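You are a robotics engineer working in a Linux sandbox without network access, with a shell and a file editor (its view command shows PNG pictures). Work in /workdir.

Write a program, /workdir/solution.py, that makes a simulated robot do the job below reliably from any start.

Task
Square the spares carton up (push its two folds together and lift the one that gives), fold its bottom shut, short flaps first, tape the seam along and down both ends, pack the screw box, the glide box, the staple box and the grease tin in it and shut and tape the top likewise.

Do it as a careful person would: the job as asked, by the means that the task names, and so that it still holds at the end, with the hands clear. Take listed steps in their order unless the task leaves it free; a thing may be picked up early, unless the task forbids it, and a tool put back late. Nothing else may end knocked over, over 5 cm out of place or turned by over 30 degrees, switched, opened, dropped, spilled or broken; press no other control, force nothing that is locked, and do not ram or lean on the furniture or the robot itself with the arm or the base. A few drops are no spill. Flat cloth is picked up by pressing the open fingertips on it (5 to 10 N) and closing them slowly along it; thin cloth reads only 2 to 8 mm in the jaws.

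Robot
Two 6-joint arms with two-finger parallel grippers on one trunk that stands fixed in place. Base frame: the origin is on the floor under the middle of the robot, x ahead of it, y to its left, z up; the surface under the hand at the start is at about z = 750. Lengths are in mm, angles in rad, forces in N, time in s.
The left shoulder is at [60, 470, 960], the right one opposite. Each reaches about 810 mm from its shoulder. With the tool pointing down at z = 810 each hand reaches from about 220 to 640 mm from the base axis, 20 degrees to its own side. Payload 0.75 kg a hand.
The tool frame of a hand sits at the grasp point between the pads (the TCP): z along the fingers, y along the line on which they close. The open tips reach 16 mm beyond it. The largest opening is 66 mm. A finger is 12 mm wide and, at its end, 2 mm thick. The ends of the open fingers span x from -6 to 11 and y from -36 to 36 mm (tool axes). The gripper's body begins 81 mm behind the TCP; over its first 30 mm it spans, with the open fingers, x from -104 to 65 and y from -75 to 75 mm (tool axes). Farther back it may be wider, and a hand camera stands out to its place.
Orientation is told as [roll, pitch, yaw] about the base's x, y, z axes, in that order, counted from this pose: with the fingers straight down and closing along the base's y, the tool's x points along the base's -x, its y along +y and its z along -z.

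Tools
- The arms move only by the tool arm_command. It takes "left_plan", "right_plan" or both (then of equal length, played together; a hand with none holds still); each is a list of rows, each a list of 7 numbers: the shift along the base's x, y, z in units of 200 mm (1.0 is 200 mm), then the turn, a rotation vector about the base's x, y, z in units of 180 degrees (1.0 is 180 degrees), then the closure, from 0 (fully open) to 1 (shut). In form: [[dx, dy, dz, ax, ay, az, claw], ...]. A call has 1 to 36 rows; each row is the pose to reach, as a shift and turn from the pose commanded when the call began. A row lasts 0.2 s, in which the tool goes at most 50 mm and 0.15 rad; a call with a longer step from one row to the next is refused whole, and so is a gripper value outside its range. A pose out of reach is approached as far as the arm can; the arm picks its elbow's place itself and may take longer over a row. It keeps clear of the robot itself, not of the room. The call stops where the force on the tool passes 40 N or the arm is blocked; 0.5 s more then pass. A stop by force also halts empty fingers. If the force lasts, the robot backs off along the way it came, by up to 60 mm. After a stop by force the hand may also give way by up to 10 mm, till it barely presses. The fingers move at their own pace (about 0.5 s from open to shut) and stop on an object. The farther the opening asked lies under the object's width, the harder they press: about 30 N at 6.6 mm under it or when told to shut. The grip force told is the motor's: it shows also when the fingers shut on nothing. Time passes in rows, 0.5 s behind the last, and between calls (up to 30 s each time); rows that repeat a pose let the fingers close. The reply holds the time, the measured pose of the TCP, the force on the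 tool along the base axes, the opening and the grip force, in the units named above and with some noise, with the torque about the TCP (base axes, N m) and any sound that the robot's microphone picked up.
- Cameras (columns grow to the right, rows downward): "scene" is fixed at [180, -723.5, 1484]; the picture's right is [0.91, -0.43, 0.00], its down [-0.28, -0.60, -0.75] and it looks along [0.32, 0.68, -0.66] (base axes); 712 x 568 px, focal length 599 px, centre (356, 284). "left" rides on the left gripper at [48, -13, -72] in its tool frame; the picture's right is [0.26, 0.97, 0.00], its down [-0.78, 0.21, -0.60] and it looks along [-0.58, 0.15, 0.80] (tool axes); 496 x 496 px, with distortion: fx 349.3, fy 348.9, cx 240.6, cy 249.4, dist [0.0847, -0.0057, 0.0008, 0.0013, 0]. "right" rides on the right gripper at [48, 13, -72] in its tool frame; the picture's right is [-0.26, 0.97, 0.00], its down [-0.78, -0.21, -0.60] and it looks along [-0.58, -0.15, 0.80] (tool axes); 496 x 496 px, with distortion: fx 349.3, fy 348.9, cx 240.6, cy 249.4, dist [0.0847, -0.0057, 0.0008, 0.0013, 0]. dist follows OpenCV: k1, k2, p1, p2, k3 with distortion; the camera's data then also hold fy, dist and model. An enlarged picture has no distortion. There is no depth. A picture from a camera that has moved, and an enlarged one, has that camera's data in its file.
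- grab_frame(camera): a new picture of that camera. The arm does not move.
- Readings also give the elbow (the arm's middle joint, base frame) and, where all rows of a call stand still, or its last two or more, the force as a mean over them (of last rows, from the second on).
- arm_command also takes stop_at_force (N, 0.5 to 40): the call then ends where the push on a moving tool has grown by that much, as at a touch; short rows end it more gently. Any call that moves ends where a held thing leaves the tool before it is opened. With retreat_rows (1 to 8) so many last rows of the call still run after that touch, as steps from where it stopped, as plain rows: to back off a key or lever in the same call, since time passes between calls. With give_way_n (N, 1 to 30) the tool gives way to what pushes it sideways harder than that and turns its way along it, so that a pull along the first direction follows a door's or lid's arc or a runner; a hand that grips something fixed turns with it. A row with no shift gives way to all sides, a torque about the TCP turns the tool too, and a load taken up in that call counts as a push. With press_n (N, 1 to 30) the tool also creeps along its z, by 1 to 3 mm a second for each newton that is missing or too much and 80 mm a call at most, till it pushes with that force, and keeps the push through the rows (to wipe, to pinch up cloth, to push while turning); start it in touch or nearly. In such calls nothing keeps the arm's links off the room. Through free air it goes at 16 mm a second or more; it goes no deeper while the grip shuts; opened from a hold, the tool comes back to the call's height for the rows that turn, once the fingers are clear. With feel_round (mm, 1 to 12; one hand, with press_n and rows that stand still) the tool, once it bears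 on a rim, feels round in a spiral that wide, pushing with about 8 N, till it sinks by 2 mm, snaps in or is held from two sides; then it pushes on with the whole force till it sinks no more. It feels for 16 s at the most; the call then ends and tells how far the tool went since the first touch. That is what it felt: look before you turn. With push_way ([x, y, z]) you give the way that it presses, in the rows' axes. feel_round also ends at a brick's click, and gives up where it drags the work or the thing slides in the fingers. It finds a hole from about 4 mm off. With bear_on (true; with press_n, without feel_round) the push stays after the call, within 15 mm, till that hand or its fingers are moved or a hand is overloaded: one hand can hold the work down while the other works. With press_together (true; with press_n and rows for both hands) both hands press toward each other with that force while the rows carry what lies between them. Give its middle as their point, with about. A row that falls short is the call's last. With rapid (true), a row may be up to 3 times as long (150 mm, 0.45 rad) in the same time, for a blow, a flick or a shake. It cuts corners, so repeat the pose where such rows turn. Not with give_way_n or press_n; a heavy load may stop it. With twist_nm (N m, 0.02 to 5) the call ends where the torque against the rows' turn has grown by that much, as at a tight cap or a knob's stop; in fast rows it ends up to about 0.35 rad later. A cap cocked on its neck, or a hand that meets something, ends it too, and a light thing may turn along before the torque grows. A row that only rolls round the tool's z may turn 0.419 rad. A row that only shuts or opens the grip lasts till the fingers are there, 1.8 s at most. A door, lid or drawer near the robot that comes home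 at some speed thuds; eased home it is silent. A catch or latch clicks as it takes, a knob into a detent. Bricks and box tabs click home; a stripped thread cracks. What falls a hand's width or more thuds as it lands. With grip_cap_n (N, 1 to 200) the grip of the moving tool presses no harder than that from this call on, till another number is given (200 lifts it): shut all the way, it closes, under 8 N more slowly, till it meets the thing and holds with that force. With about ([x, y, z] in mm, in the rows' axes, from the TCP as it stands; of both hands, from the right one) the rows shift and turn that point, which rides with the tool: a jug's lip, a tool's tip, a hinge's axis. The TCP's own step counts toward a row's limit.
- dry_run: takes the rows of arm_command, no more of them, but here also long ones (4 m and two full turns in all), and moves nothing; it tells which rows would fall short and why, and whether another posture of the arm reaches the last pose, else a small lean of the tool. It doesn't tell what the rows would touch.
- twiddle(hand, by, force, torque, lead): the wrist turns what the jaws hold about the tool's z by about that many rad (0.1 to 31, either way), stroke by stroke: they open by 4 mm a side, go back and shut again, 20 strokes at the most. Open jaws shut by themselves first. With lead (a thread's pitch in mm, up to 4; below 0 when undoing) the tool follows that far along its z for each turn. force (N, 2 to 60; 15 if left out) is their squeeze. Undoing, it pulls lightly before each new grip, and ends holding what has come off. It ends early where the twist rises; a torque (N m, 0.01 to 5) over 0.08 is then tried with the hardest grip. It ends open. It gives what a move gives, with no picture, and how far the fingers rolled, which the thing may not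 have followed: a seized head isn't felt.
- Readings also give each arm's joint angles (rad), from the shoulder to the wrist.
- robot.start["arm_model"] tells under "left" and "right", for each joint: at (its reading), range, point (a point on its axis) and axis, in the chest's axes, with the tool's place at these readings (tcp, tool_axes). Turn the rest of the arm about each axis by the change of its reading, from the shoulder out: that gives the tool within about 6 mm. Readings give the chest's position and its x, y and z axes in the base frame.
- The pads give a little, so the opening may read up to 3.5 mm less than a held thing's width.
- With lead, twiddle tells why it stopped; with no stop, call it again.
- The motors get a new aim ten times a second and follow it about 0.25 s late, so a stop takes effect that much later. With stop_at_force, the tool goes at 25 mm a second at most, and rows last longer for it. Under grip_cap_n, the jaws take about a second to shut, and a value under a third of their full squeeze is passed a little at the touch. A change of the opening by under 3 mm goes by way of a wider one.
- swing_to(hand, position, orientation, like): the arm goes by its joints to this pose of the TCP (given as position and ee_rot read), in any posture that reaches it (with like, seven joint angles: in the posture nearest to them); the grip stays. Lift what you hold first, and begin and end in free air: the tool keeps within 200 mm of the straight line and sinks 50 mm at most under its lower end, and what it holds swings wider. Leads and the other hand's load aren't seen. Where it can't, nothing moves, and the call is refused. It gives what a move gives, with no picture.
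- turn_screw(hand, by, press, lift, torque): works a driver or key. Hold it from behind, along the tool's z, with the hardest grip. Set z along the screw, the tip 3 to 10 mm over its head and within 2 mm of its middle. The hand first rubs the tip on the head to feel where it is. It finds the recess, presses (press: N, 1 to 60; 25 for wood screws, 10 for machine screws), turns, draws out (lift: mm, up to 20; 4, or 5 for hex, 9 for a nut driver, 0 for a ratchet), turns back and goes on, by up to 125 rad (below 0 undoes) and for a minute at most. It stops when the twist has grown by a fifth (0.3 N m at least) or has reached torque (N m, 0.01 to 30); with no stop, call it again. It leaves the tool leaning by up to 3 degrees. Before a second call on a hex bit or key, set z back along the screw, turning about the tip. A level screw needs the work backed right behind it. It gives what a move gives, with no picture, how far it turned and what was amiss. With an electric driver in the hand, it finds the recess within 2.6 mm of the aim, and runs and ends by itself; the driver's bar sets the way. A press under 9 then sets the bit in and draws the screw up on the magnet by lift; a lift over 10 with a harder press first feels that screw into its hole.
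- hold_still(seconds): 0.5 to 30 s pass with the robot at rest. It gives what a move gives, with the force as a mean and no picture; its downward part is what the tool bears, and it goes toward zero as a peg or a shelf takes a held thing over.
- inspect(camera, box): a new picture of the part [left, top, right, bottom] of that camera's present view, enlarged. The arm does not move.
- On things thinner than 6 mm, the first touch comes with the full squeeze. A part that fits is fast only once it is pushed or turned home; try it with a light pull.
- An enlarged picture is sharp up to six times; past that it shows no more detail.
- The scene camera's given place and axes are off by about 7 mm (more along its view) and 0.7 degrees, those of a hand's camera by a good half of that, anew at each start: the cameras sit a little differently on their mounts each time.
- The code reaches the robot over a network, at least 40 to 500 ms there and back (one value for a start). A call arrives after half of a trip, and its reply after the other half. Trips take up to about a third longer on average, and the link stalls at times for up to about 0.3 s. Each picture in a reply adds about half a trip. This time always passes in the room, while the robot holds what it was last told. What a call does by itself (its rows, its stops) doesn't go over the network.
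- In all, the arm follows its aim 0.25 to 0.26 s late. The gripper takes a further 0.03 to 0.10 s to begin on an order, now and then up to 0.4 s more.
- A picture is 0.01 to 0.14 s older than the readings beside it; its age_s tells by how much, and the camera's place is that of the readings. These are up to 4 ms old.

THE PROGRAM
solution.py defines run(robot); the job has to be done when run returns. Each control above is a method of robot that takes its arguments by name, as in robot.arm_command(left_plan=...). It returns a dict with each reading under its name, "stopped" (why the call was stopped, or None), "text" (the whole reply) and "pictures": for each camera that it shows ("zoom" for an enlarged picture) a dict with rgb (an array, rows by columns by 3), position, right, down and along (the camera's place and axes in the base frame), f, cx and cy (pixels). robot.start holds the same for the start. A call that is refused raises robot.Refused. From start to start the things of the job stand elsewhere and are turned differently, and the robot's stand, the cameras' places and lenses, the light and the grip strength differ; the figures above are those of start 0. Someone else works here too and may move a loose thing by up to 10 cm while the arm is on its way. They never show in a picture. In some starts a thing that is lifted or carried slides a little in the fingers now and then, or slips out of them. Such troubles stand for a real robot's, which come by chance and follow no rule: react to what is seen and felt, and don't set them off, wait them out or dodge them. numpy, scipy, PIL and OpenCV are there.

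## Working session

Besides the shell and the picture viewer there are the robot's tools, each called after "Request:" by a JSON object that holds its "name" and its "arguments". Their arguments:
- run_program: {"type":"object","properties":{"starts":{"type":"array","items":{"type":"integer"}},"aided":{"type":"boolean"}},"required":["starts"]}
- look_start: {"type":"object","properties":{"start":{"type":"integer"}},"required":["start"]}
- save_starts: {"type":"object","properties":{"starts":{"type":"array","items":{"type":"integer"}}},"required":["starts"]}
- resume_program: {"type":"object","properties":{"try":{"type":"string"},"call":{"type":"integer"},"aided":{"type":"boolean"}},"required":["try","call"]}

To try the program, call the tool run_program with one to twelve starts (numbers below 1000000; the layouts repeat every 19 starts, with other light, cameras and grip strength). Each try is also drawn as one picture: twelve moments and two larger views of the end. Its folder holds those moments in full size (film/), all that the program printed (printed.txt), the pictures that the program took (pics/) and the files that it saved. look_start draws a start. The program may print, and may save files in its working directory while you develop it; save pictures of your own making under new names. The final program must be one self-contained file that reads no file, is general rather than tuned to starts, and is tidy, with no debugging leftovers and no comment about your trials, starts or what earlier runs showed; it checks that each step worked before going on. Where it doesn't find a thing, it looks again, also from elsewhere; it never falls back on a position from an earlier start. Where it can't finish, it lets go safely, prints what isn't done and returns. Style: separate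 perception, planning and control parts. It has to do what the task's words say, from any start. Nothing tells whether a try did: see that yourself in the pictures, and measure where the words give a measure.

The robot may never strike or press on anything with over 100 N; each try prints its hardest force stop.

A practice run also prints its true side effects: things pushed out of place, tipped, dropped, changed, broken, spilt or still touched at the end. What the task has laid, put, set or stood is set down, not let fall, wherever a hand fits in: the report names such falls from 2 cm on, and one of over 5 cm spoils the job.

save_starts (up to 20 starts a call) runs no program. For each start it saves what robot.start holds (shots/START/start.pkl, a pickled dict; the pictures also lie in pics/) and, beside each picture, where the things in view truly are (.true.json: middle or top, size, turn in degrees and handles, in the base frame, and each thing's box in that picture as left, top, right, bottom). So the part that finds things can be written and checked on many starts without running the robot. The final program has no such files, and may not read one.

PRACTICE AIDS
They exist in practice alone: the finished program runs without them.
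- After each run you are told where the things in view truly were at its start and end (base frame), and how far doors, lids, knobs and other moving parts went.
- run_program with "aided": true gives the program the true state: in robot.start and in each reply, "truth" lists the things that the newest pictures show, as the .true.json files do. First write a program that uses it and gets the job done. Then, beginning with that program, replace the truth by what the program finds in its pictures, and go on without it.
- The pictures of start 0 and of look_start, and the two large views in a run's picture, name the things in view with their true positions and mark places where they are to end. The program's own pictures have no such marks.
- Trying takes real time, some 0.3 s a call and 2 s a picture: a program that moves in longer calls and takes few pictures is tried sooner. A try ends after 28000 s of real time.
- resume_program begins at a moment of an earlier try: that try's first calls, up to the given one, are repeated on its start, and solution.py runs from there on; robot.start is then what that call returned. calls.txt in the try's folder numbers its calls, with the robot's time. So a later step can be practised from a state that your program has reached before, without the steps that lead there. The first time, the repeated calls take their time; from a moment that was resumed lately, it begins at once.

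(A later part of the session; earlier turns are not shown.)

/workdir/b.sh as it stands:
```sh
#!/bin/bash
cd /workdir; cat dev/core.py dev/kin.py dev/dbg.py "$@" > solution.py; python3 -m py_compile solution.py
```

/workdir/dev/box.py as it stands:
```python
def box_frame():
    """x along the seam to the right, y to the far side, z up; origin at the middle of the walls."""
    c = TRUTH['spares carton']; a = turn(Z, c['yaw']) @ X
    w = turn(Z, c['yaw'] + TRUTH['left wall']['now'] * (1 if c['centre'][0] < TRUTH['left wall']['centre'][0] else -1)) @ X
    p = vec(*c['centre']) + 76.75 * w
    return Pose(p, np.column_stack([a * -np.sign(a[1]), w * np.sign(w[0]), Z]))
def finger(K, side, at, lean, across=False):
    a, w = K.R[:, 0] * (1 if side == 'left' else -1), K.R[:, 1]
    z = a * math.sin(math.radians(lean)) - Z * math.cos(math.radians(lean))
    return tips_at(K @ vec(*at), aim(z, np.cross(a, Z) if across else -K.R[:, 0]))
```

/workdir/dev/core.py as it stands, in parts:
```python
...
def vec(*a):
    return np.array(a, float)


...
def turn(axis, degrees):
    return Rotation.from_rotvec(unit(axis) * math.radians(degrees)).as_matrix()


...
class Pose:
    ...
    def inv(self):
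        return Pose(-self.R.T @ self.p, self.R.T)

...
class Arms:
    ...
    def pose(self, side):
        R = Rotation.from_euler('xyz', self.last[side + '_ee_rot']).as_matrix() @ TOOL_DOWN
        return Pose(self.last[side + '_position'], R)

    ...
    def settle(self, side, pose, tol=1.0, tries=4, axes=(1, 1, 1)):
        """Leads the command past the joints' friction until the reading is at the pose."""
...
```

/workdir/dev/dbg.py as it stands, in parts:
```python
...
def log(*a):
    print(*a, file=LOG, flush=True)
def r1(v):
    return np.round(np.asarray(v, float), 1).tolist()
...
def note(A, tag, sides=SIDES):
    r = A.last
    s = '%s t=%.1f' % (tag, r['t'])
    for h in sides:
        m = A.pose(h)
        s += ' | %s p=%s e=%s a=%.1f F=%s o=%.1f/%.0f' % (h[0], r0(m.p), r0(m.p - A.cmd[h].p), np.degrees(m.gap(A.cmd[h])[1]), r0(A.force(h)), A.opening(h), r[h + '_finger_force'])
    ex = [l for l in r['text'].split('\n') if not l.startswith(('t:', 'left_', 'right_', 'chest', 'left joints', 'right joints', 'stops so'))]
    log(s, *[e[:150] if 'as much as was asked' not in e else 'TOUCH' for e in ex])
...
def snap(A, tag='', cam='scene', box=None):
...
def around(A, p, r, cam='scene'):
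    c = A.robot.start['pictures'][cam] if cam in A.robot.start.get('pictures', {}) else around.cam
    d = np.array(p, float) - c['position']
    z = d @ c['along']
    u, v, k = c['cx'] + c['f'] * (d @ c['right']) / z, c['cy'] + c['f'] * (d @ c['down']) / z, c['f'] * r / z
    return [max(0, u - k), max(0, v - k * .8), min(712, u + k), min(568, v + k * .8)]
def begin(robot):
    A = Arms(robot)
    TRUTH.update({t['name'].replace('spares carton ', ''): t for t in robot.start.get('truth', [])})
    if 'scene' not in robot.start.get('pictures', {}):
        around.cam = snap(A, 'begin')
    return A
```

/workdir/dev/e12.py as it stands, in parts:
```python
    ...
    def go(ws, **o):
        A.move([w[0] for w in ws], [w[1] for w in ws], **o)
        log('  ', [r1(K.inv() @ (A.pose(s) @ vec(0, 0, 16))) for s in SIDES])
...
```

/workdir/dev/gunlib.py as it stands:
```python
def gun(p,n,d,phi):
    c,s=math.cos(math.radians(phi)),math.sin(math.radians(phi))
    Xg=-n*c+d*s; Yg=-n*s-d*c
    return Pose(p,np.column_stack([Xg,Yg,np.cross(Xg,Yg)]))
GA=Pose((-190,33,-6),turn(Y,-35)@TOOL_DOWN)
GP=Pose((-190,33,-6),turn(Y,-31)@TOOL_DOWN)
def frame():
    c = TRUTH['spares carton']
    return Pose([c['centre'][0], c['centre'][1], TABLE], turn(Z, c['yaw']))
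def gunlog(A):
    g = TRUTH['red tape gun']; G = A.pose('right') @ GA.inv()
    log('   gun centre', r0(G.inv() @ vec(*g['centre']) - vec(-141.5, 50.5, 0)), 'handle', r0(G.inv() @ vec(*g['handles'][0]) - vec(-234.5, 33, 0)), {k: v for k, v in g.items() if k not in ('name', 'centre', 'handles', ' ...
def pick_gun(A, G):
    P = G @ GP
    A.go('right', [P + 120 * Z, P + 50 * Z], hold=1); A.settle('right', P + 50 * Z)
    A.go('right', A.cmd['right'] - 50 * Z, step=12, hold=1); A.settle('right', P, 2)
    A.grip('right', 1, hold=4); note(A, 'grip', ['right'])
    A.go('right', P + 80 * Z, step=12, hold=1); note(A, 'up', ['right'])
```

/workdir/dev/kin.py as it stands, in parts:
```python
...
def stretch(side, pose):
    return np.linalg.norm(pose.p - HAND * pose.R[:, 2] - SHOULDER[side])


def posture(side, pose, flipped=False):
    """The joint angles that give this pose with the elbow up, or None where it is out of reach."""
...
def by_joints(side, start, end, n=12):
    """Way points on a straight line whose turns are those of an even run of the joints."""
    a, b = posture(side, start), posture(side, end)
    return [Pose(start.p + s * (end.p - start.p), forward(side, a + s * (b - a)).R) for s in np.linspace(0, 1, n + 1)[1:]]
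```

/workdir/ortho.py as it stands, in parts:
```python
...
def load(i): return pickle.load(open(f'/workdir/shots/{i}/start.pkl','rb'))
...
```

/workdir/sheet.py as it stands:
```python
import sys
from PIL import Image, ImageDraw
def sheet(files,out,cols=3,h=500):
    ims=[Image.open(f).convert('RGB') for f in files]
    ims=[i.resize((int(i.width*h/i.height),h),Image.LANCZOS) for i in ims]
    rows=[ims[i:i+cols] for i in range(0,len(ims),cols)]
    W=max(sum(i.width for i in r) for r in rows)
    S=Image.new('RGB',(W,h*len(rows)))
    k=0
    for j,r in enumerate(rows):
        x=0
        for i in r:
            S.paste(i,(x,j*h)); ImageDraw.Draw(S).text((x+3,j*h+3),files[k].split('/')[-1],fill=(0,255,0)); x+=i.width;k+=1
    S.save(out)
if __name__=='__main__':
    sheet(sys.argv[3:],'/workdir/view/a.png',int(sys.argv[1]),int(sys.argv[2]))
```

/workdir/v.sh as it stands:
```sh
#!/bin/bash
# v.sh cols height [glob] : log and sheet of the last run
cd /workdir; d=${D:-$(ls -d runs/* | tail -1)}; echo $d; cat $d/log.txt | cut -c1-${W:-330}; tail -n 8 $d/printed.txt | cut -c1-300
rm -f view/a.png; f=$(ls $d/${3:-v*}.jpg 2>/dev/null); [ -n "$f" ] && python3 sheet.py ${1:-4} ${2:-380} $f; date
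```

View /workdir/view/a.png

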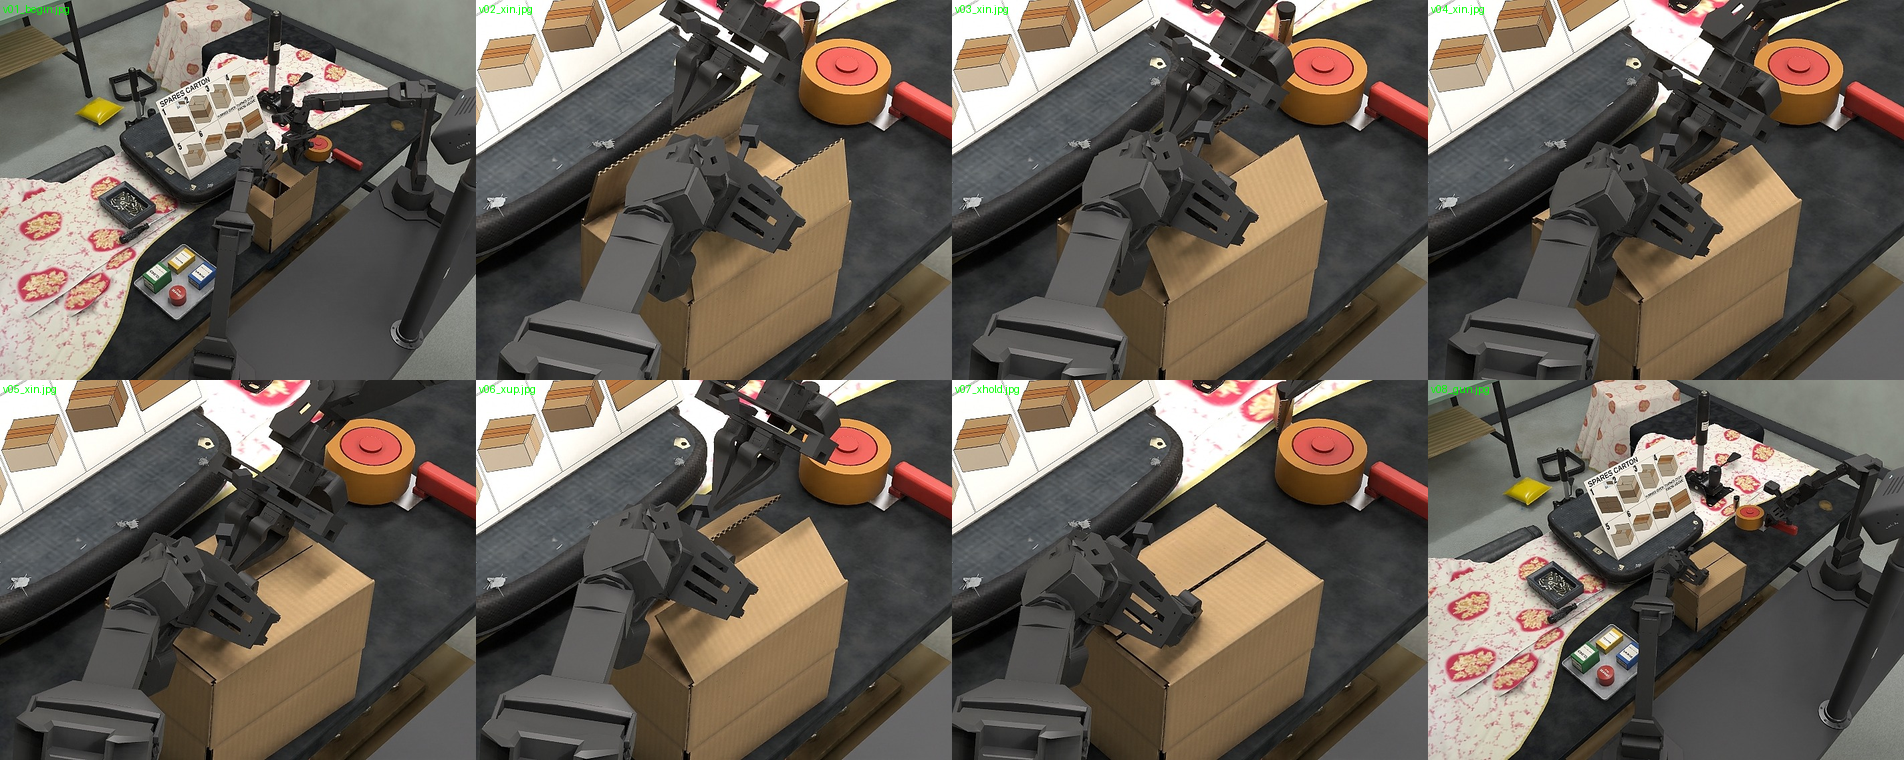

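```bash
cd /workdir
tail -5 runs/033_start16/calls.txt; cat off.py; cat > dev/e13.py <<'E'
def run(robot):
    A = begin(robot); A.claw = {'left': 0, 'right': 1}
    A.cmd['left'] = A.cmd['left'] - 28 * Z
    K = box_frame(); u = K.R[:, 0]
    box = around(A, K.p + vec(0, -60, 60), 220)
    H = Pose((-7, 0, 0)) @ GA
    def W(a, z, lean):
        return gun(K @ vec(a, 0, z), Z, -u, lean) @ H
    def rol(): return r1(K.inv() @ (A.pose('right') @ H.inv()).p)
    s = W(175, 90, 35)
    A.go('right', A.cmd['right'] + 120 * Z)
    A.go('right', by_joints('right', A.cmd['right'], s), hold=1); note(A, 'pre', ['right'])
    A.go('right', W(160, 10, 40), step=15, hold=1); A.settle('right', W(150, 10, 40)); note(A, 'near', ['right']); log(rol()); snap(A, 'near', box=box); gunlog(A)
    off = A.cmd['right'].p - W(150, 10, 40).p
    for a, z, lean in ((125, 10, 40), (112, 10, 40), (112, 30, 38), (110, 55, 34), (90, 56, 28), (60, 52, 20), (35, 52, 20), (35, 100, 20)):
        A.go('right', W(a, z, lean) + off * vec(1, 0, 1), step=6, hold=1); note(A, 'go', ['right']); log(rol()); snap(A, 'go', box=box); gunlog(A)
    snap(A, 'R', 'right'); snap(A, 'L', 'left')
E
./b.sh dev/gunlib.py dev/box.py dev/e13.py
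```

```text
92 256.8 s arm_command
93 258.2 s arm_command
94 260.6 s arm_command
95 263.3 s arm_command
96 263.8 s grab_frame
import numpy as np
exec(open('/workdir/dev/core.py').read()); exec(open('/workdir/dev/kin.py').read())
np.set_printoptions(precision=2,suppress=True,linewidth=200)
import json
def loadpic(path):
    c=json.load(open(path+'.json')); c={k:(np.array(v) if isinstance(v,list) else v) for k,v in c.items()}
    c['rgb']=cv2.imread(path+'.png')[:,:,::-1]; return c
def proj(c,P):
    P=np.asarray(P,float)-c['position']; d=P@c['along']; x,y=(P@c['right'])/d,(P@c['down'])/d
    if c.get('dist') is not None:
        k1,k2,p1,p2,k3=c['dist']; r=x*x+y*y; g=1+k1*r+k2*r*r
        x,y=x*g+2*p1*x*y+p2*(r+2*x*x),y*g+p1*(r+2*y*y)+2*p2*x*y
    return c['cx']+c['f']*x,c['cy']+c.get('fy',c['f'])*y
def plan(c,z,x,y,s,grid=20,g=.7):
    # x to the right, y up
    a,b=np.meshgrid(np.arange(x[0],x[1],s),np.arange(y[1],y[0],-s))
    u,v=proj(c,np.dstack([a,b,a*0+z])); im=cv2.remap(c['rgb'],u.astype('f4'),v.astype('f4'),2)
    im=(255*(im/255.)**g).astype('u1'); o=im.copy()
    for k in range(int(x[0]//grid+1)*grid,int(x[1]),grid):
        j=int((k-x[0])/s); cv2.line(o,(j,0),(j,9999),(0,255,255)); cv2.putText(im,str(k),(j+2,12),0,.4,(0,255,0))
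    for k in range(int(y[0]//grid+1)*grid,int(y[1]),grid):
        j=int((y[1]-k)/s); cv2.line(o,(0,j),(9999,j),(0,255,255)); cv2.putText(im,str(k),(2,j-2),0,.4,(0,255,0))
    return cv2.addWeighted(im,.75,o,.25,0)
```

```bash
cd /workdir && sed -i 's/Pose((-7, 0, 0)) @ GA/Pose((7, -4, 0)) @ GA/' dev/e13.py && ./b.sh dev/gunlib.py dev/box.py dev/e13.py
```

```text
(no output)
```

Request:
{"name": "resume_program", "arguments": {"try": "033_start16", "call": 96, "aided": true}}

```text
start 16: the program ran to its end; ended at 301 s after 26 calls; force stops 0; side effects: carton back bottom is still touched; carton front bottom is still touched; tape gun is still touched; picture: runs/034_start16/film.png
truly, at the start (base frame, mm): spares carton middle [421.0, -57.0, 752.0], turned -90.0 degrees; screw box middle [372.0, 225.0, 771.0], turned 2.0 degrees; spares carton inside top [379.0, -57.0, 828.0], turned -90.0 degrees; glide box middle [460.0, 333.0, 781.0], turned 2.0 degrees; staple box middle [464.0, 231.0, 768.0], turned 2.0 degrees; grease tin middle [368.0, 329.0, 774.0], turned 2.0 degrees; spares carton front bottom flap middle [335.0, -57.0, 752.0], turned to 0.0 degrees (shut 90.0, open 0.0); spares carton left bottom flap middle [338.0, -22.0, 758.0], turned to 0.0 degrees (shut 90.0, open 0.0); spares carton back bottom flap middle [335.0, -207.0, 761.0], turned to 0.0 degrees (shut 90.0, open 0.0); spares carton left wall middle [421.0, -22.0, 758.0], turned to 2.0 degrees (shut 90.0, open 0.0); spares carton back wall middle [421.0, -207.0, 761.0], turned to 178.0 degrees (shut 90.0, open 0.0); spares carton front top flap middle [507.0, -57.0, 752.0], turned to 0.0 degrees (shut 90.0, open 0.0); spares carton left top flap middle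 [503.0, -22.0, 758.0], turned to 0.0 degrees (shut 90.0, open 0.0); spares carton back top flap middle [508.0, -207.0, 761.0], turned to 0.0 degrees (shut 90.0, open 0.0); picking tray middle [416.0, 279.0, 757.0], turned 2.0 degrees; screw middle [636.0, 24.0, 821.0], turned -90.0 degrees
truly, at the end (base frame, mm): spares carton middle [290.0, -112.0, 874.0], turned -94.0 degrees; screw box middle [372.0, 225.0, 771.0], turned 2.0 degrees; spares carton inside top [366.0, -118.0, 916.0], turned -94.0 degrees; glide box middle [460.0, 333.0, 781.0], turned 2.0 degrees; staple box middle [464.0, 231.0, 768.0], turned 2.0 degrees; grease tin middle [368.0, 329.0, 774.0], turned 2.0 degrees; spares carton left bottom flap middle [371.0, -45.0, 916.0], turned to 92.9 degrees (shut 90.0, open 0.0); spares carton front bottom flap middle [328.0, -115.0, 922.0], turned to 90.5 degrees (shut 90.0, open 0.0); spares carton back bottom flap middle [405.0, -122.0, 923.0], turned to 88.2 degrees (shut 90.0, open 0.0); red tape gun middle [354.0, -363.0, 977.0], turned 90.0 degrees; spares carton left wall middle [374.0, -7.0, 874.0], turned to 89.1 degrees (shut 90.0, open 0.0); spares carton back wall middle [443.0, -125.0, 874.0], turned to 90.9 degrees (shut 90.0, open 0.0); spares carton right bottom flap middle [362.0, -192.0, 917.0], turned to 92.1 degrees (shut 90.0, open 0.0); spares carton right wall middle [359.0, -230.0, 874.0], turned to 89.1 degrees (shut 90.0, open 0.0); spares carton left top flap middle [374.0, -7.0, 791.0], turned to -0.0 degrees (shut 90.0, open 0.0); spares carton front top flap middle [290.0, -112.0, 788.0], turned to 0.7 degrees (shut 90.0, open 0.0)
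truly, parts that move: spares carton front bottom flap turns from 90 (shut) to 0 (open) degrees: 0 at the start, 0 to 90.5 on the way, 90.5 at the end; spares carton left bottom flap turns from 90 (shut) to 0 (open) degrees: 0 at the start, 0 to 93.1 on the way, 92.9 at the end; spares carton back bottom flap turns from 90 (shut) to 0 (open) degrees: 0 at the start, 0 to 90.4 on the way, 88.2 at the end; spares carton left wall turns from 90 (shut) to 0 (open) degrees: 2 at the start, 2 to 92.4 on the way, 89.1 at the end; spares carton back wall turns from 90 (shut) to 0 (open) degrees: 178 at the start, 87.6 to 178 on the way, 90.9 at the end; spares carton front top flap turns from 90 (shut) to 0 (open) degrees: 0 at the start, -0.8 to 1.1 on the way, 0.7 at the end; spares carton left top flap turns from 90 (shut) to 0 (open) degrees: 0 at the start, 0 to 0 on the way, -0 at the end; spares carton back top flap turns from 90 (shut) to 0 (open) degrees: 0 at the start, -0.5 to 1.9 on the way, 0.9 at the end
```

```bash
cd /workdir && W=200 ./v.sh 4 380
```

```text
runs/034_start16
pre t=274.3 | r p=361,-426,1102 e=10,-4,5 a=4.0 F=7,0,2 o=21.8/34
near t=281.6 | r p=353,-408,1006 e=9,-3,9 a=3.4 F=7,2,-1 o=21.8/33
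[150.2, 3.3, 10.7]
  snap 1 near bbf=88.2 bw=90.9 fbf=90.5 ftf=0.7 lbf=92.9 ltf=-0 lw=89.1 rbf=92.1 rw=89.1 | ton 290,-112,874 y-94 t90 | gun 354,-387,965 y84 t92
   gun centre -3,-7,-6 handle -5,-5,-4 {'yaw': 84.0, 'tilt': 92} M [-0.2, 0.0, -0.1]
go t=284.2 | r p=351,-392,1001 e=6,-9,3 a=3.6 F=-7,-7,-6 o=21.8/33
[139.1, -9.8, 0.9]
  snap 2 go bbf=88.2 bw=90.9 fbf=90.5 ftf=0.7 lbf=92.9 ltf=-0 lw=89.1 rbf=92.1 rw=89.1 | ton 290,-112,874 y-94 t90 | gun 349,-373,959 y89 t90
   gun centre -4,-7,-5 handle -4,-6,-4 {'yaw': 89.0, 'tilt': 90} M [-0.2, 0.1, 0.2]
go t=286.7 | r p=353,-385,1000 e=8,-15,3 a=4.6 F=-9,-10,-4 o=21.9/33 heard: rip
[136.0, -6.1, -4.1]
  snap 3 go bbf=88.2 bw=90.9 fbf=90.5 ftf=0.7 lbf=92.9 ltf=-0 lw=89.1 rbf=92.1 rw=89.1 | ton 290,-112,874 y-94 t90 | gun 352,-368,958 y88 t90
   gun centre -4,-6,-5 handle -5,-6,-3 {'yaw': 88.0, 'tilt': 90} M [-0.9, 0.1, 0.3]
go t=289.3 | r p=354,-379,1016 e=0,0,0 a=0.0 F=2,0,-9 o=21.8/34 right hand out of reach, approached as far as the arm can: row 5 (row 5: joint 6 at its end (1 is at the shoulder); short by 6.0 mm and 
[131.6, -9.8, 9.3]
  snap 4 go bbf=88.2 bw=90.9 fbf=90.5 ftf=0.7 lbf=92.9 ltf=-0 lw=89.1 rbf=92.1 rw=89.1 | ton 290,-112,874 y-94 t90 | gun 350,-365,969 y90 t89
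   gun centre -3,-2,-4 handle -2,-4,-2 {'yaw': 90.0, 'tilt': 89} M [-0.6, -0.3, -0.3]
go t=291.4 | r p=355,-378,1018 e=0,0,0 a=0.0 F=0,0,-9 o=21.8/33 right hand out of reach, approached as far as the arm can: row 2 (row 2: joint 6 at its end (1 is at the shoulder); short by 7.0 mm and 
[132.0, -8.5, 10.8]
  snap 5 go bbf=88.2 bw=90.9 fbf=90.5 ftf=0.7 lbf=92.9 ltf=-0 lw=89.1 rbf=92.1 rw=89.1 | ton 290,-112,874 y-94 t90 | gun 352,-365,971 y90 t89
   gun centre -2,-2,-4 handle -3,-4,-2 {'yaw': 90.0, 'tilt': 89} M [-0.6, -0.1, -0.2]
go t=293.2 | r p=355,-378,1018 e=0,0,0 a=0.0 F=-3,-1,-9 o=21.8/33 right hand out of reach, approached as far as the arm can: row 1 (row 1: joint 6 at its end (1 is at the shoulder); short by 5.0 mm an
[131.4, -7.9, 11.3]
  snap 6 go bbf=88.2 bw=90.9 fbf=90.5 ftf=0.7 lbf=92.9 ltf=-0 lw=89.1 rbf=92.1 rw=89.1 | ton 290,-112,874 y-94 t90 | gun 352,-364,972 y90 t89
   gun centre -3,-2,-4 handle -3,-3,-2 {'yaw': 90.0, 'tilt': 89} M [-0.8, -0.0, -0.2]
go t=295.2 | r p=356,-377,1020 e=0,0,0 a=0.0 F=-4,-3,-6 o=21.8/33 right hand out of reach, approached as far as the arm can: row 1 (row 1: joint 6 at its end (1 is at the shoulder); short by 5.0 mm an
[131.9, -7.7, 12.0]
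  snap 7 go bbf=88.2 bw=90.9 fbf=90.5 ftf=0.7 lbf=92.9 ltf=-0 lw=89.1 rbf=92.1 rw=89.1 | ton 290,-112,874 y-94 t90 | gun 353,-364,974 y89 t90
   gun centre -3,-2,-4 handle -3,-4,-2 {'yaw': 89.0, 'tilt': 90} M [-0.9, 0.1, 0.1]
go t=297.1 | r p=356,-376,1022 e=0,0,0 a=0.0 F=-5,-6,-5 o=22.1/33 right hand out of reach, approached as far as the arm can: row 1 (row 1: joint 6 at its end (1 is at the shoulder); short by 5.0 mm an
[131.9, -7.1, 12.5]
  snap 8 go bbf=88.2 bw=90.9 fbf=90.5 ftf=0.7 lbf=92.9 ltf=-0 lw=89.1 rbf=92.1 rw=89.1 | ton 290,-112,874 y-94 t90 | gun 353,-363,975 y89 t90
   gun centre -2,-2,-3 handle -2,-4,-2 {'yaw': 89.0, 'tilt': 90} M [-0.7, 0.2, 0.2]
go t=299.0 | r p=357,-375,1023 e=0,0,0 a=0.0 F=-7,-6,-6 o=22.1/33 right hand out of reach, approached as far as the arm can: row 1 (row 1: joint 6 at its end (1 is at the shoulder); short by 5.0 mm an
[131.7, -6.4, 13.0]
  snap 9 go bbf=88.2 bw=90.9 fbf=90.5 ftf=0.7 lbf=92.9 ltf=-0 lw=89.1 rbf=92.1 rw=89.1 | ton 290,-112,874 y-94 t90 | gun 354,-363,976 y89 t90
   gun centre -3,-2,-4 handle -2,-4,-2 {'yaw': 89.0, 'tilt': 90} M [-0.8, 0.2, 0.1]
  snap 10 R bbf=88.2 bw=90.9 fbf=90.5 ftf=0.7 lbf=92.9 ltf=-0 lw=89.1 rbf=92.1 rw=89.1 | ton 290,-112,874 y-94 t90 | gun 354,-363,976 y89 t90
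  snap 11 L bbf=88.2 bw=90.9 fbf=90.5 ftf=0.7 lbf=92.9 ltf=-0 lw=89.1 rbf=92.1 rw=89.1 | ton 290,-112,874 y-94 t90 | gun 354,-363,976 y89 t90
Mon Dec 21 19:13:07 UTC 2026
```

View /workdir/view/a.png

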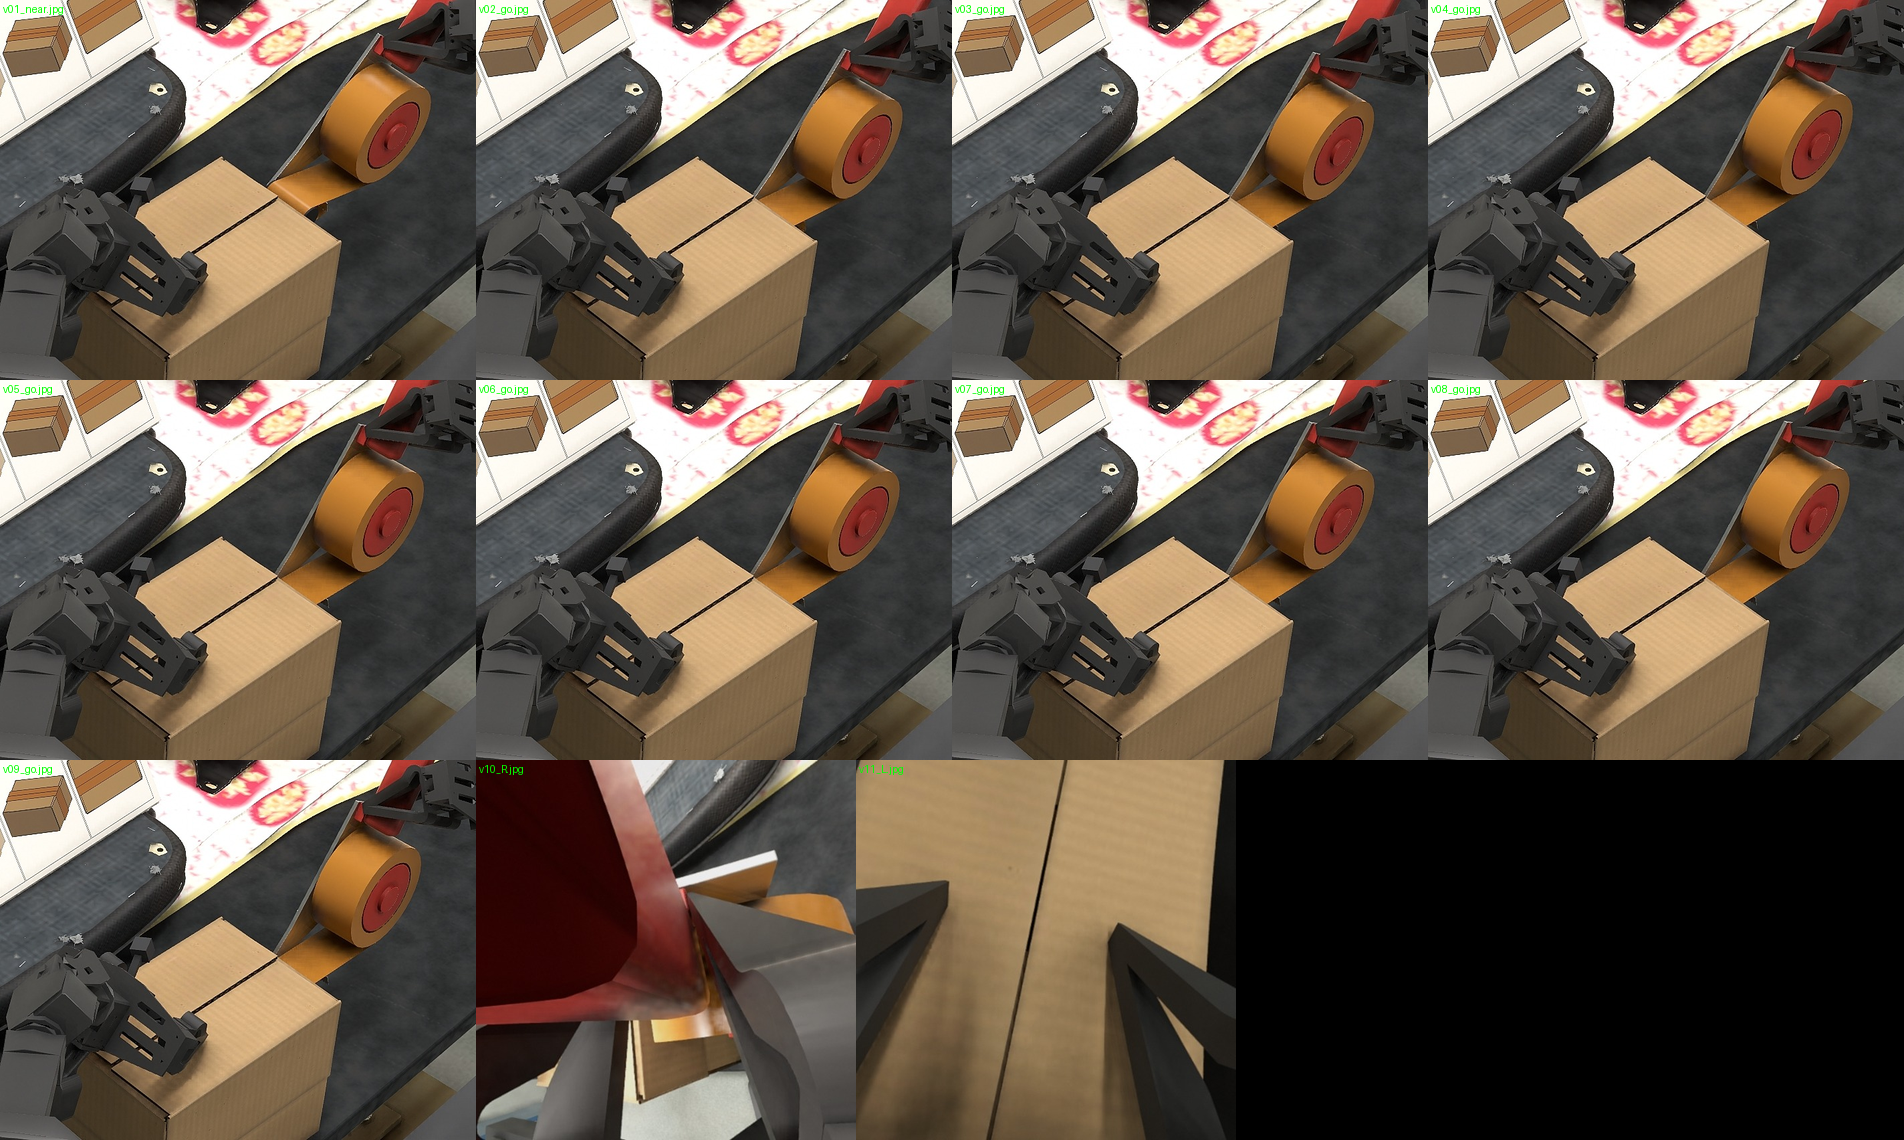

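```bash
cd /workdir
cat > /tmp/k.py <<'E'
import sys; sys.path.insert(0,'/workdir')
from off import *
exec(open('/workdir/dev/gunlib.py').read())
K=Pose((365.5,-119.7,874),turn(Z,-94)); u=K.R[:,0]
H = Pose((7, -4, 0)) @ GA
for a,z,l in ((150,10,40),(112,10,40),(112,30,38),(110,55,34),(90,56,28),(60,52,20),(35,52,20),(0,60,0),(-60,60,-20),(-120,60,-38),(-120,10,-38)):
    P=gun(K@vec(a,0,z),Z,-u,l)@H
    print(a,z,l,P.p,round(stretch('right',P)),posture('right',P),posture('right',P,True))
import pickle
s=pickle.load(open('/workdir/shots/16/start.pkl','rb'))
for j in s['arm_model']['right']['joints'] if 'joints' in s['arm_model']['right'] else s['arm_model']['right']: print(j)
E
python3 /tmp/k.py; grep -m1 "out of reach" runs/034_start16/log.txt
```

```text
150 10 40 [ 351.27 -409.26 1005.55] 181 [-0.01 -0.69  0.    2.73  1.54  0.33  2.23] [-0.01 -0.69  0.    2.73 -1.6  -0.33 -0.91]
112 10 40 [ 353.92 -371.35 1005.55] 187 [ 0.28 -0.65  0.    2.71  2.1   0.07  1.81] [ 0.28 -0.65  0.    2.71 -1.04 -0.07 -1.34]
112 30 38 [ 354.22 -367.03 1030.35] 209 [ 0.34 -0.69  0.    2.63  0.01  0.1  -2.39] [ 0.34 -0.69  0.    2.63 -3.13 -0.1   0.75]
110 55 34 [ 355.   -355.92 1064.5 ] 245 [ 0.45 -0.71  0.    2.51 -0.44  0.3  -1.96] [ 0.45 -0.71  0.    2.51  2.7  -0.3   1.19]
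90 56 28 [ 357.43 -321.15 1077.96] 276 [ 0.69 -0.62  0.    2.39 -0.82  0.52 -1.58] [ 0.69 -0.62  0.    2.39  2.32 -0.52  1.56]
60 52 20 [ 361.03 -269.59 1088.05] 322 [ 0.91 -0.44  0.    2.22 -0.96  0.77 -1.47] [ 0.91 -0.44  0.    2.22  2.19 -0.77  1.67]
35 52 20 [ 362.78 -244.66 1088.05] 337 [ 0.97 -0.37  0.    2.16 -0.99  0.81 -1.41] [ 0.97 -0.37  0.    2.16  2.15 -0.81  1.73]
0 60 0 [ 369.46 -149.05 1117.  ] 453 [ 1.16  0.02  0.    1.65 -0.95  1.24 -1.7 ] [ 1.16  0.02  0.    1.65  2.19 -1.24  1.45]
-60 60 -20 [ 378.14  -25.01 1115.88] 583 [ 1.26  0.63  0.    0.75 -1.01  1.67 -2.15] [ 1.26  0.63  0.    0.75  2.13 -1.67  0.99]
-120 60 -38 [ 386.12   89.18 1096.06] 700 None None
-120 10 -38 [ 386.12   89.18 1046.06] 686 None None
at
range
point
axis
slides
tcp
tool_axes
go t=289.3 | r p=354,-379,1016 e=0,0,0 a=0.0 F=2,0,-9 o=21.8/34 right hand out of reach, approached as far as the arm can: row 5 (row 5: joint 6 at its end (1 is at the shoulder); short by 6.0 mm and 0.017 rad)
```

```bash
cd /workdir && cat > dev/e13.py <<'E'
def run(robot):
    A = begin(robot); A.claw = {'left': 0, 'right': 1}
    A.cmd['left'] = A.cmd['left'] - 28 * Z
    A.go('right', A.cmd['right'] + 160 * Z)
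    A.go('left', A.cmd['left'] + vec(20, -145, 0), step=10, hold=1); note(A, 'drag', ['left']); snap(A, 'drag')
    K = box_frame(); u = K.R[:, 0]
    box = around(A, K.p + vec(0, -30, 40), 200)
    H = Pose((7, -4, 0)) @ GA
    def W(a, z, lean):
        return gun(K @ vec(a, 0, z), Z, -u, lean) @ H
    def rol(): return r1(K.inv() @ (A.pose('right') @ H.inv()).p)
    s = W(175, 90, 20)
    A.go('right', by_joints('right', A.cmd['right'], s), hold=1); note(A, 'pre', ['right'])
    A.go('right', W(150, 0, 20), step=15, hold=1); A.settle('right', W(145, 0, 20)); note(A, 'near', ['right']); log(rol()); snap(A, 'near', box=box); gunlog(A)
    off = A.cmd['right'].p - W(145, 0, 20).p
    for a, z, lean in ((115, 0, 20), (115, 30, 20), (112, 58, 20), (90, 62, 20), (60, 58, 15), (30, 58, 10)):
        A.go('right', W(a, z, lean) + off * vec(1, 0, 1), step=6, hold=1); note(A, 'go', ['right']); log(rol()); snap(A, 'go', box=box); gunlog(A)
    snap(A, 'R', 'right'); snap(A, 'L', 'left')
E
./b.sh dev/gunlib.py dev/box.py dev/e13.py
```

```text
(no output)
```

Request:
{"name": "resume_program", "arguments": {"try": "033_start16", "call": 96, "aided": true}}

```text
start 16: the program ran to its end; ended at 305 s after 24 calls; force stops 0; side effects: carton back bottom is still touched; carton front bottom is still touched; tape gun is still touched; picture: runs/035_start16/film.png
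truly, at the start (base frame, mm): spares carton middle [421.0, -57.0, 752.0], turned -90.0 degrees; screw box middle [372.0, 225.0, 771.0], turned 2.0 degrees; spares carton inside top [379.0, -57.0, 828.0], turned -90.0 degrees; glide box middle [460.0, 333.0, 781.0], turned 2.0 degrees; staple box middle [464.0, 231.0, 768.0], turned 2.0 degrees; grease tin middle [368.0, 329.0, 774.0], turned 2.0 degrees; spares carton front bottom flap middle [335.0, -57.0, 752.0], turned to 0.0 degrees (shut 90.0, open 0.0); spares carton left bottom flap middle [338.0, -22.0, 758.0], turned to 0.0 degrees (shut 90.0, open 0.0); spares carton back bottom flap middle [335.0, -207.0, 761.0], turned to 0.0 degrees (shut 90.0, open 0.0); spares carton left wall middle [421.0, -22.0, 758.0], turned to 2.0 degrees (shut 90.0, open 0.0); spares carton back wall middle [421.0, -207.0, 761.0], turned to 178.0 degrees (shut 90.0, open 0.0); spares carton front top flap middle [507.0, -57.0, 752.0], turned to 0.0 degrees (shut 90.0, open 0.0); spares carton left top flap middle [503.0, -22.0, 758.0], turned to 0.0 degrees (shut 90.0, open 0.0); spares carton back top flap middle [508.0, -207.0, 761.0], turned to 0.0 degrees (shut 90.0, open 0.0); picking tray middle [416.0, 279.0, 757.0], turned 2.0 degrees; screw middle [636.0, 24.0, 821.0], turned -90.0 degrees
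truly, at the end (base frame, mm): spares carton middle [298.0, -120.0, 874.0], turned -97.0 degrees; screw box middle [372.0, 225.0, 771.0], turned 2.0 degrees; spares carton inside top [374.0, -130.0, 916.0], turned -97.0 degrees; glide box middle [460.0, 333.0, 781.0], turned 2.0 degrees; staple box middle [464.0, 231.0, 768.0], turned 2.0 degrees; grease tin middle [368.0, 329.0, 774.0], turned 2.0 degrees; spares carton back bottom flap middle [412.0, -142.0, 925.0], turned to 85.5 degrees (shut 90.0, open 0.0); spares carton right bottom flap middle [366.0, -207.0, 917.0], turned to 92.1 degrees (shut 90.0, open 0.0); red tape gun middle [367.0, -275.0, 1070.0], turned -137.0 degrees; spares carton front bottom flap middle [336.0, -125.0, 922.0], turned to 90.4 degrees (shut 90.0, open 0.0); spares carton back wall middle [450.0, -146.0, 874.0], turned to 92.6 degrees (shut 90.0, open 0.0); spares carton right wall middle [360.0, -244.0, 874.0], turned to 87.4 degrees (shut 90.0, open 0.0); spares carton left bottom flap middle [382.0, -60.0, 916.0], turned to 92.9 degrees (shut 90.0, open 0.0); spares carton back top flap middle [449.0, -146.0, 788.0], turned to 1.6 degrees (shut 90.0, open 0.0); spares carton left wall middle [388.0, -22.0, 874.0], turned to 87.4 degrees (shut 90.0, open 0.0); spares carton front top flap middle [298.0, -120.0, 788.0], turned to -0.8 degrees (shut 90.0, open 0.0)
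truly, parts that move: spares carton front bottom flap turns from 90 (shut) to 0 (open) degrees: 0 at the start, 0 to 90.5 on the way, 90.4 at the end; spares carton left bottom flap turns from 90 (shut) to 0 (open) degrees: 0 at the start, 0 to 92.9 on the way, 92.9 at the end; spares carton back bottom flap turns from 90 (shut) to 0 (open) degrees: 0 at the start, 0 to 88.1 on the way, 85.5 at the end; spares carton left wall turns from 90 (shut) to 0 (open) degrees: 2 at the start, 2 to 89.1 on the way, 87.4 at the end; spares carton back wall turns from 90 (shut) to 0 (open) degrees: 178 at the start, 90.9 to 178 on the way, 92.6 at the end; spares carton front top flap turns from 90 (shut) to 0 (open) degrees: 0 at the start, -1 to 0.7 on the way, -0.8 at the end; spares carton left top flap turns from 90 (shut) to 0 (open) degrees: 0 at the start, 0 to 0 on the way, -0 at the end; spares carton back top flap turns from 90 (shut) to 0 (open) degrees: 0 at the start, 0 to 1.8 on the way, 1.6 at the end
```

```bash
cd /workdir && W=200 ./v.sh 4 380
```

```text
runs/035_start16
drag t=268.5 | l p=404,-166,944 e=0,0,0 a=0.0 F=-1,8,16 o=65.2/0 left hand out of reach, approached as far as the arm can: row 11 (row 11: joint 2 at its end (1 is at the shoulder); short by 6.0 mm an
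  snap 1 drag bbf=85.5 bw=92.6 fbf=90.4 ftf=-1 lbf=92.9 ltf=-0 lw=87.4 rbf=92.1 rtf=-0 | ton 298,-120,874 y-97 t90 | gun 446,-525,1012 y2 t7
pre t=276.0 | r p=358,-400,1130 e=11,-4,4 a=4.3 F=5,1,2 o=21.8/33
near t=284.1 | r p=351,-368,1035 e=10,-5,6 a=3.6 F=7,2,-4 o=21.8/33
[147.5, 6.6, -1.9]
  snap 2 near bbf=85.5 btf=1.8 bw=92.6 fbf=90.4 lbf=92.9 lw=87.4 rbf=92.1 rtf=-0 rw=87.4 | ton 298,-120,874 y-97 t90 | gun 351,-377,991 y83 t90
   gun centre -10,6,-7 handle -11,5,-7 {'yaw': 83.0, 'tilt': 90} M [0.1, -0.1, 0.2]
go t=287.0 | r p=351,-344,1032 e=6,-7,3 a=3.8 F=-4,-6,-8 o=21.8/33
[125.4, -9.0, -4.8]
  snap 3 go bbf=85.5 btf=1.7 bw=92.6 fbf=90.4 lbf=92.9 lw=87.4 rbf=92.1 rtf=-0 rw=87.4 | ton 298,-120,874 y-97 t90 | gun 348,-353,989 y95 t86
   gun centre -11,5,-7 handle -11,5,-7 {'yaw': 95.0, 'tilt': 86} M [0.0, -0.2, 0.2]
go t=289.9 | r p=352,-342,1058 e=7,-5,-1 a=4.5 F=2,1,-11 o=21.8/33
[124.6, -10.3, 21.5]
  snap 4 go bbf=85.5 btf=1.7 bw=92.6 fbf=90.4 lbf=92.9 lw=87.4 rbf=92.1 rtf=-0 rw=87.4 | ton 298,-120,874 y-97 t90 | gun 348,-351,1015 y97 t85
   gun centre -10,5,-6 handle -11,5,-7 {'yaw': 97.0, 'tilt': 85} M [0.1, -0.2, 0.2]
go t=292.7 | r p=354,-340,1085 e=9,-6,-2 a=4.4 F=1,-1,-10 o=21.8/32
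[122.5, -7.8, 47.9]
  snap 5 go bbf=85.5 btf=1.7 bw=92.6 fbf=90.4 lbf=92.9 lw=87.4 rbf=92.1 rtf=-0 rw=87.4 | ton 298,-120,874 y-97 t90 | gun 350,-349,1041 y98 t85
   gun centre -9,6,-6 handle -10,5,-7 {'yaw': 98.0, 'tilt': 85} M [0.0, -0.3, 0.2]
go t=295.4 | r p=358,-327,1096 e=10,-15,4 a=5.4 F=-4,-10,-6 o=21.8/33
[117.6, -3.0, 53.7]
  snap 6 go bbf=85.5 btf=1.7 bw=92.6 fbf=90.4 lbf=92.9 lw=87.4 rbf=92.1 rtf=-0 rw=87.4 | ton 298,-120,874 y-97 t90 | gun 355,-339,1052 y96 t87
   gun centre -10,6,-6 handle -10,4,-7 {'yaw': 96.0, 'tilt': 87} M [-0.5, 0.2, 0.4]
go t=298.8 | r p=370,-291,1105 e=17,-23,11 a=6.3 F=-2,-15,2 o=23.4/33
[100.0, 9.2, 55.4]
  snap 7 go bbf=85.5 btf=1.7 bw=92.6 fbf=90.4 lbf=92.9 lw=87.4 rbf=92.1 rtf=-0 rw=87.4 | ton 298,-120,874 y-97 t90 | gun 366,-312,1067 y151 t85
   gun centre -14,10,-4 handle -11,-1,-11 {'yaw': 151.0, 'tilt': 85} M [-0.9, 0.0, 0.3]
go t=302.3 | r p=374,-244,1101 e=15,-21,1 a=7.7 F=-4,-15,-7 o=26.3/33
[71.9, 0.2, 46.3]
  snap 8 go bbf=85.5 btf=1.6 bw=92.6 fbf=90.4 lbf=92.9 lw=87.4 rbf=92.1 rtf=-0 rw=87.4 | ton 298,-120,874 y-97 t90 | gun 366,-275,1069 y-137 t77
   gun centre -18,16,-3 handle -10,-9,-15 {'yaw': -137.0, 'tilt': 77} M [-1.0, 0.1, 0.4]
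  snap 9 R bbf=85.5 btf=1.6 bw=92.6 fbf=90.4 lbf=92.9 lw=87.4 rbf=92.1 rtf=-0 rw=87.4 | ton 298,-120,874 y-97 t90 | gun 367,-275,1069 y-137 t77
  snap 10 L bbf=85.5 btf=1.6 bw=92.6 fbf=90.4 ftf=-0.8 lbf=92.9 lw=87.4 rbf=92.1 rw=87.4 | ton 298,-120,874 y-97 t90 | gun 367,-275,1069 y-137 t77
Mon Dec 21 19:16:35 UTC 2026
```

View /workdir/view/a.png

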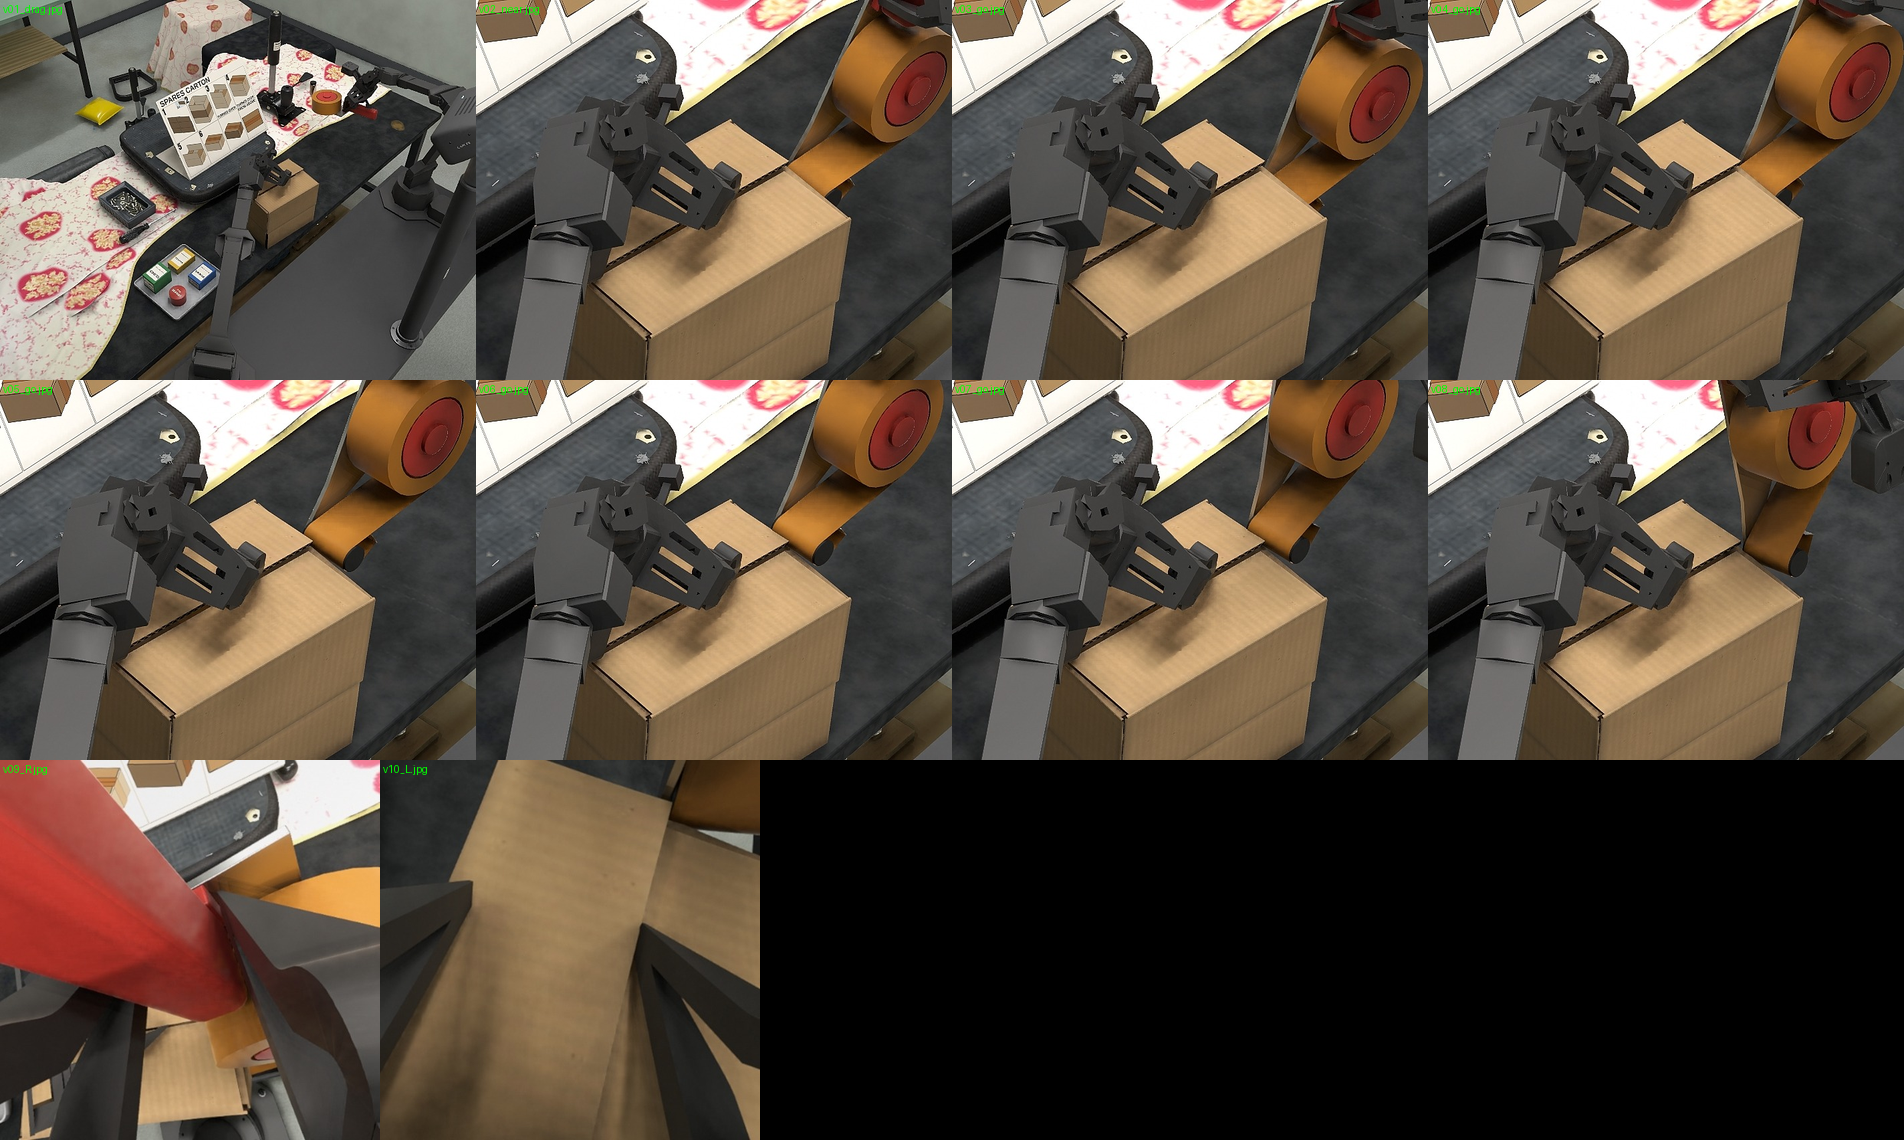

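```bash
cd /workdir && ls runs/034_start16 runs/034_start16/film; python3 -c "
import cv2,numpy as np
a=cv2.imread('runs/034_start16/v10_R.jpg')[250:496,100:400]; a=cv2.resize(a,None,fx=3,fy=3,interpolation=2)
f=cv2.imread('runs/034_start16/film.png'); print(f.shape)
b=f[-f.shape[0]*2//5:]; b=cv2.resize(b,(int(b.shape[1]*738/b.shape[0]),738))
cv2.imwrite('view/a.png',np.hstack([a,b])[:, :2400])"
```

```text
runs/034_start16:
calls.txt
film
film.png
log.txt
pics
printed.txt
solution.py
v01_near.jpg
v02_go.jpg
v03_go.jpg
v04_go.jpg
v05_go.jpg
v06_go.jpg
v07_go.jpg
v08_go.jpg
v09_go.jpg
v10_R.jpg
v11_L.jpg

runs/034_start16/film:
00_210s.png
01_223s.png
02_223s.png
03_235s.png
04_249s.png
05_263s.png
06_263s.png
07_263s.png
08_277s.png
09_293s.png
10_293s.png
11_301s.png
(1000, 1280, 3)
```

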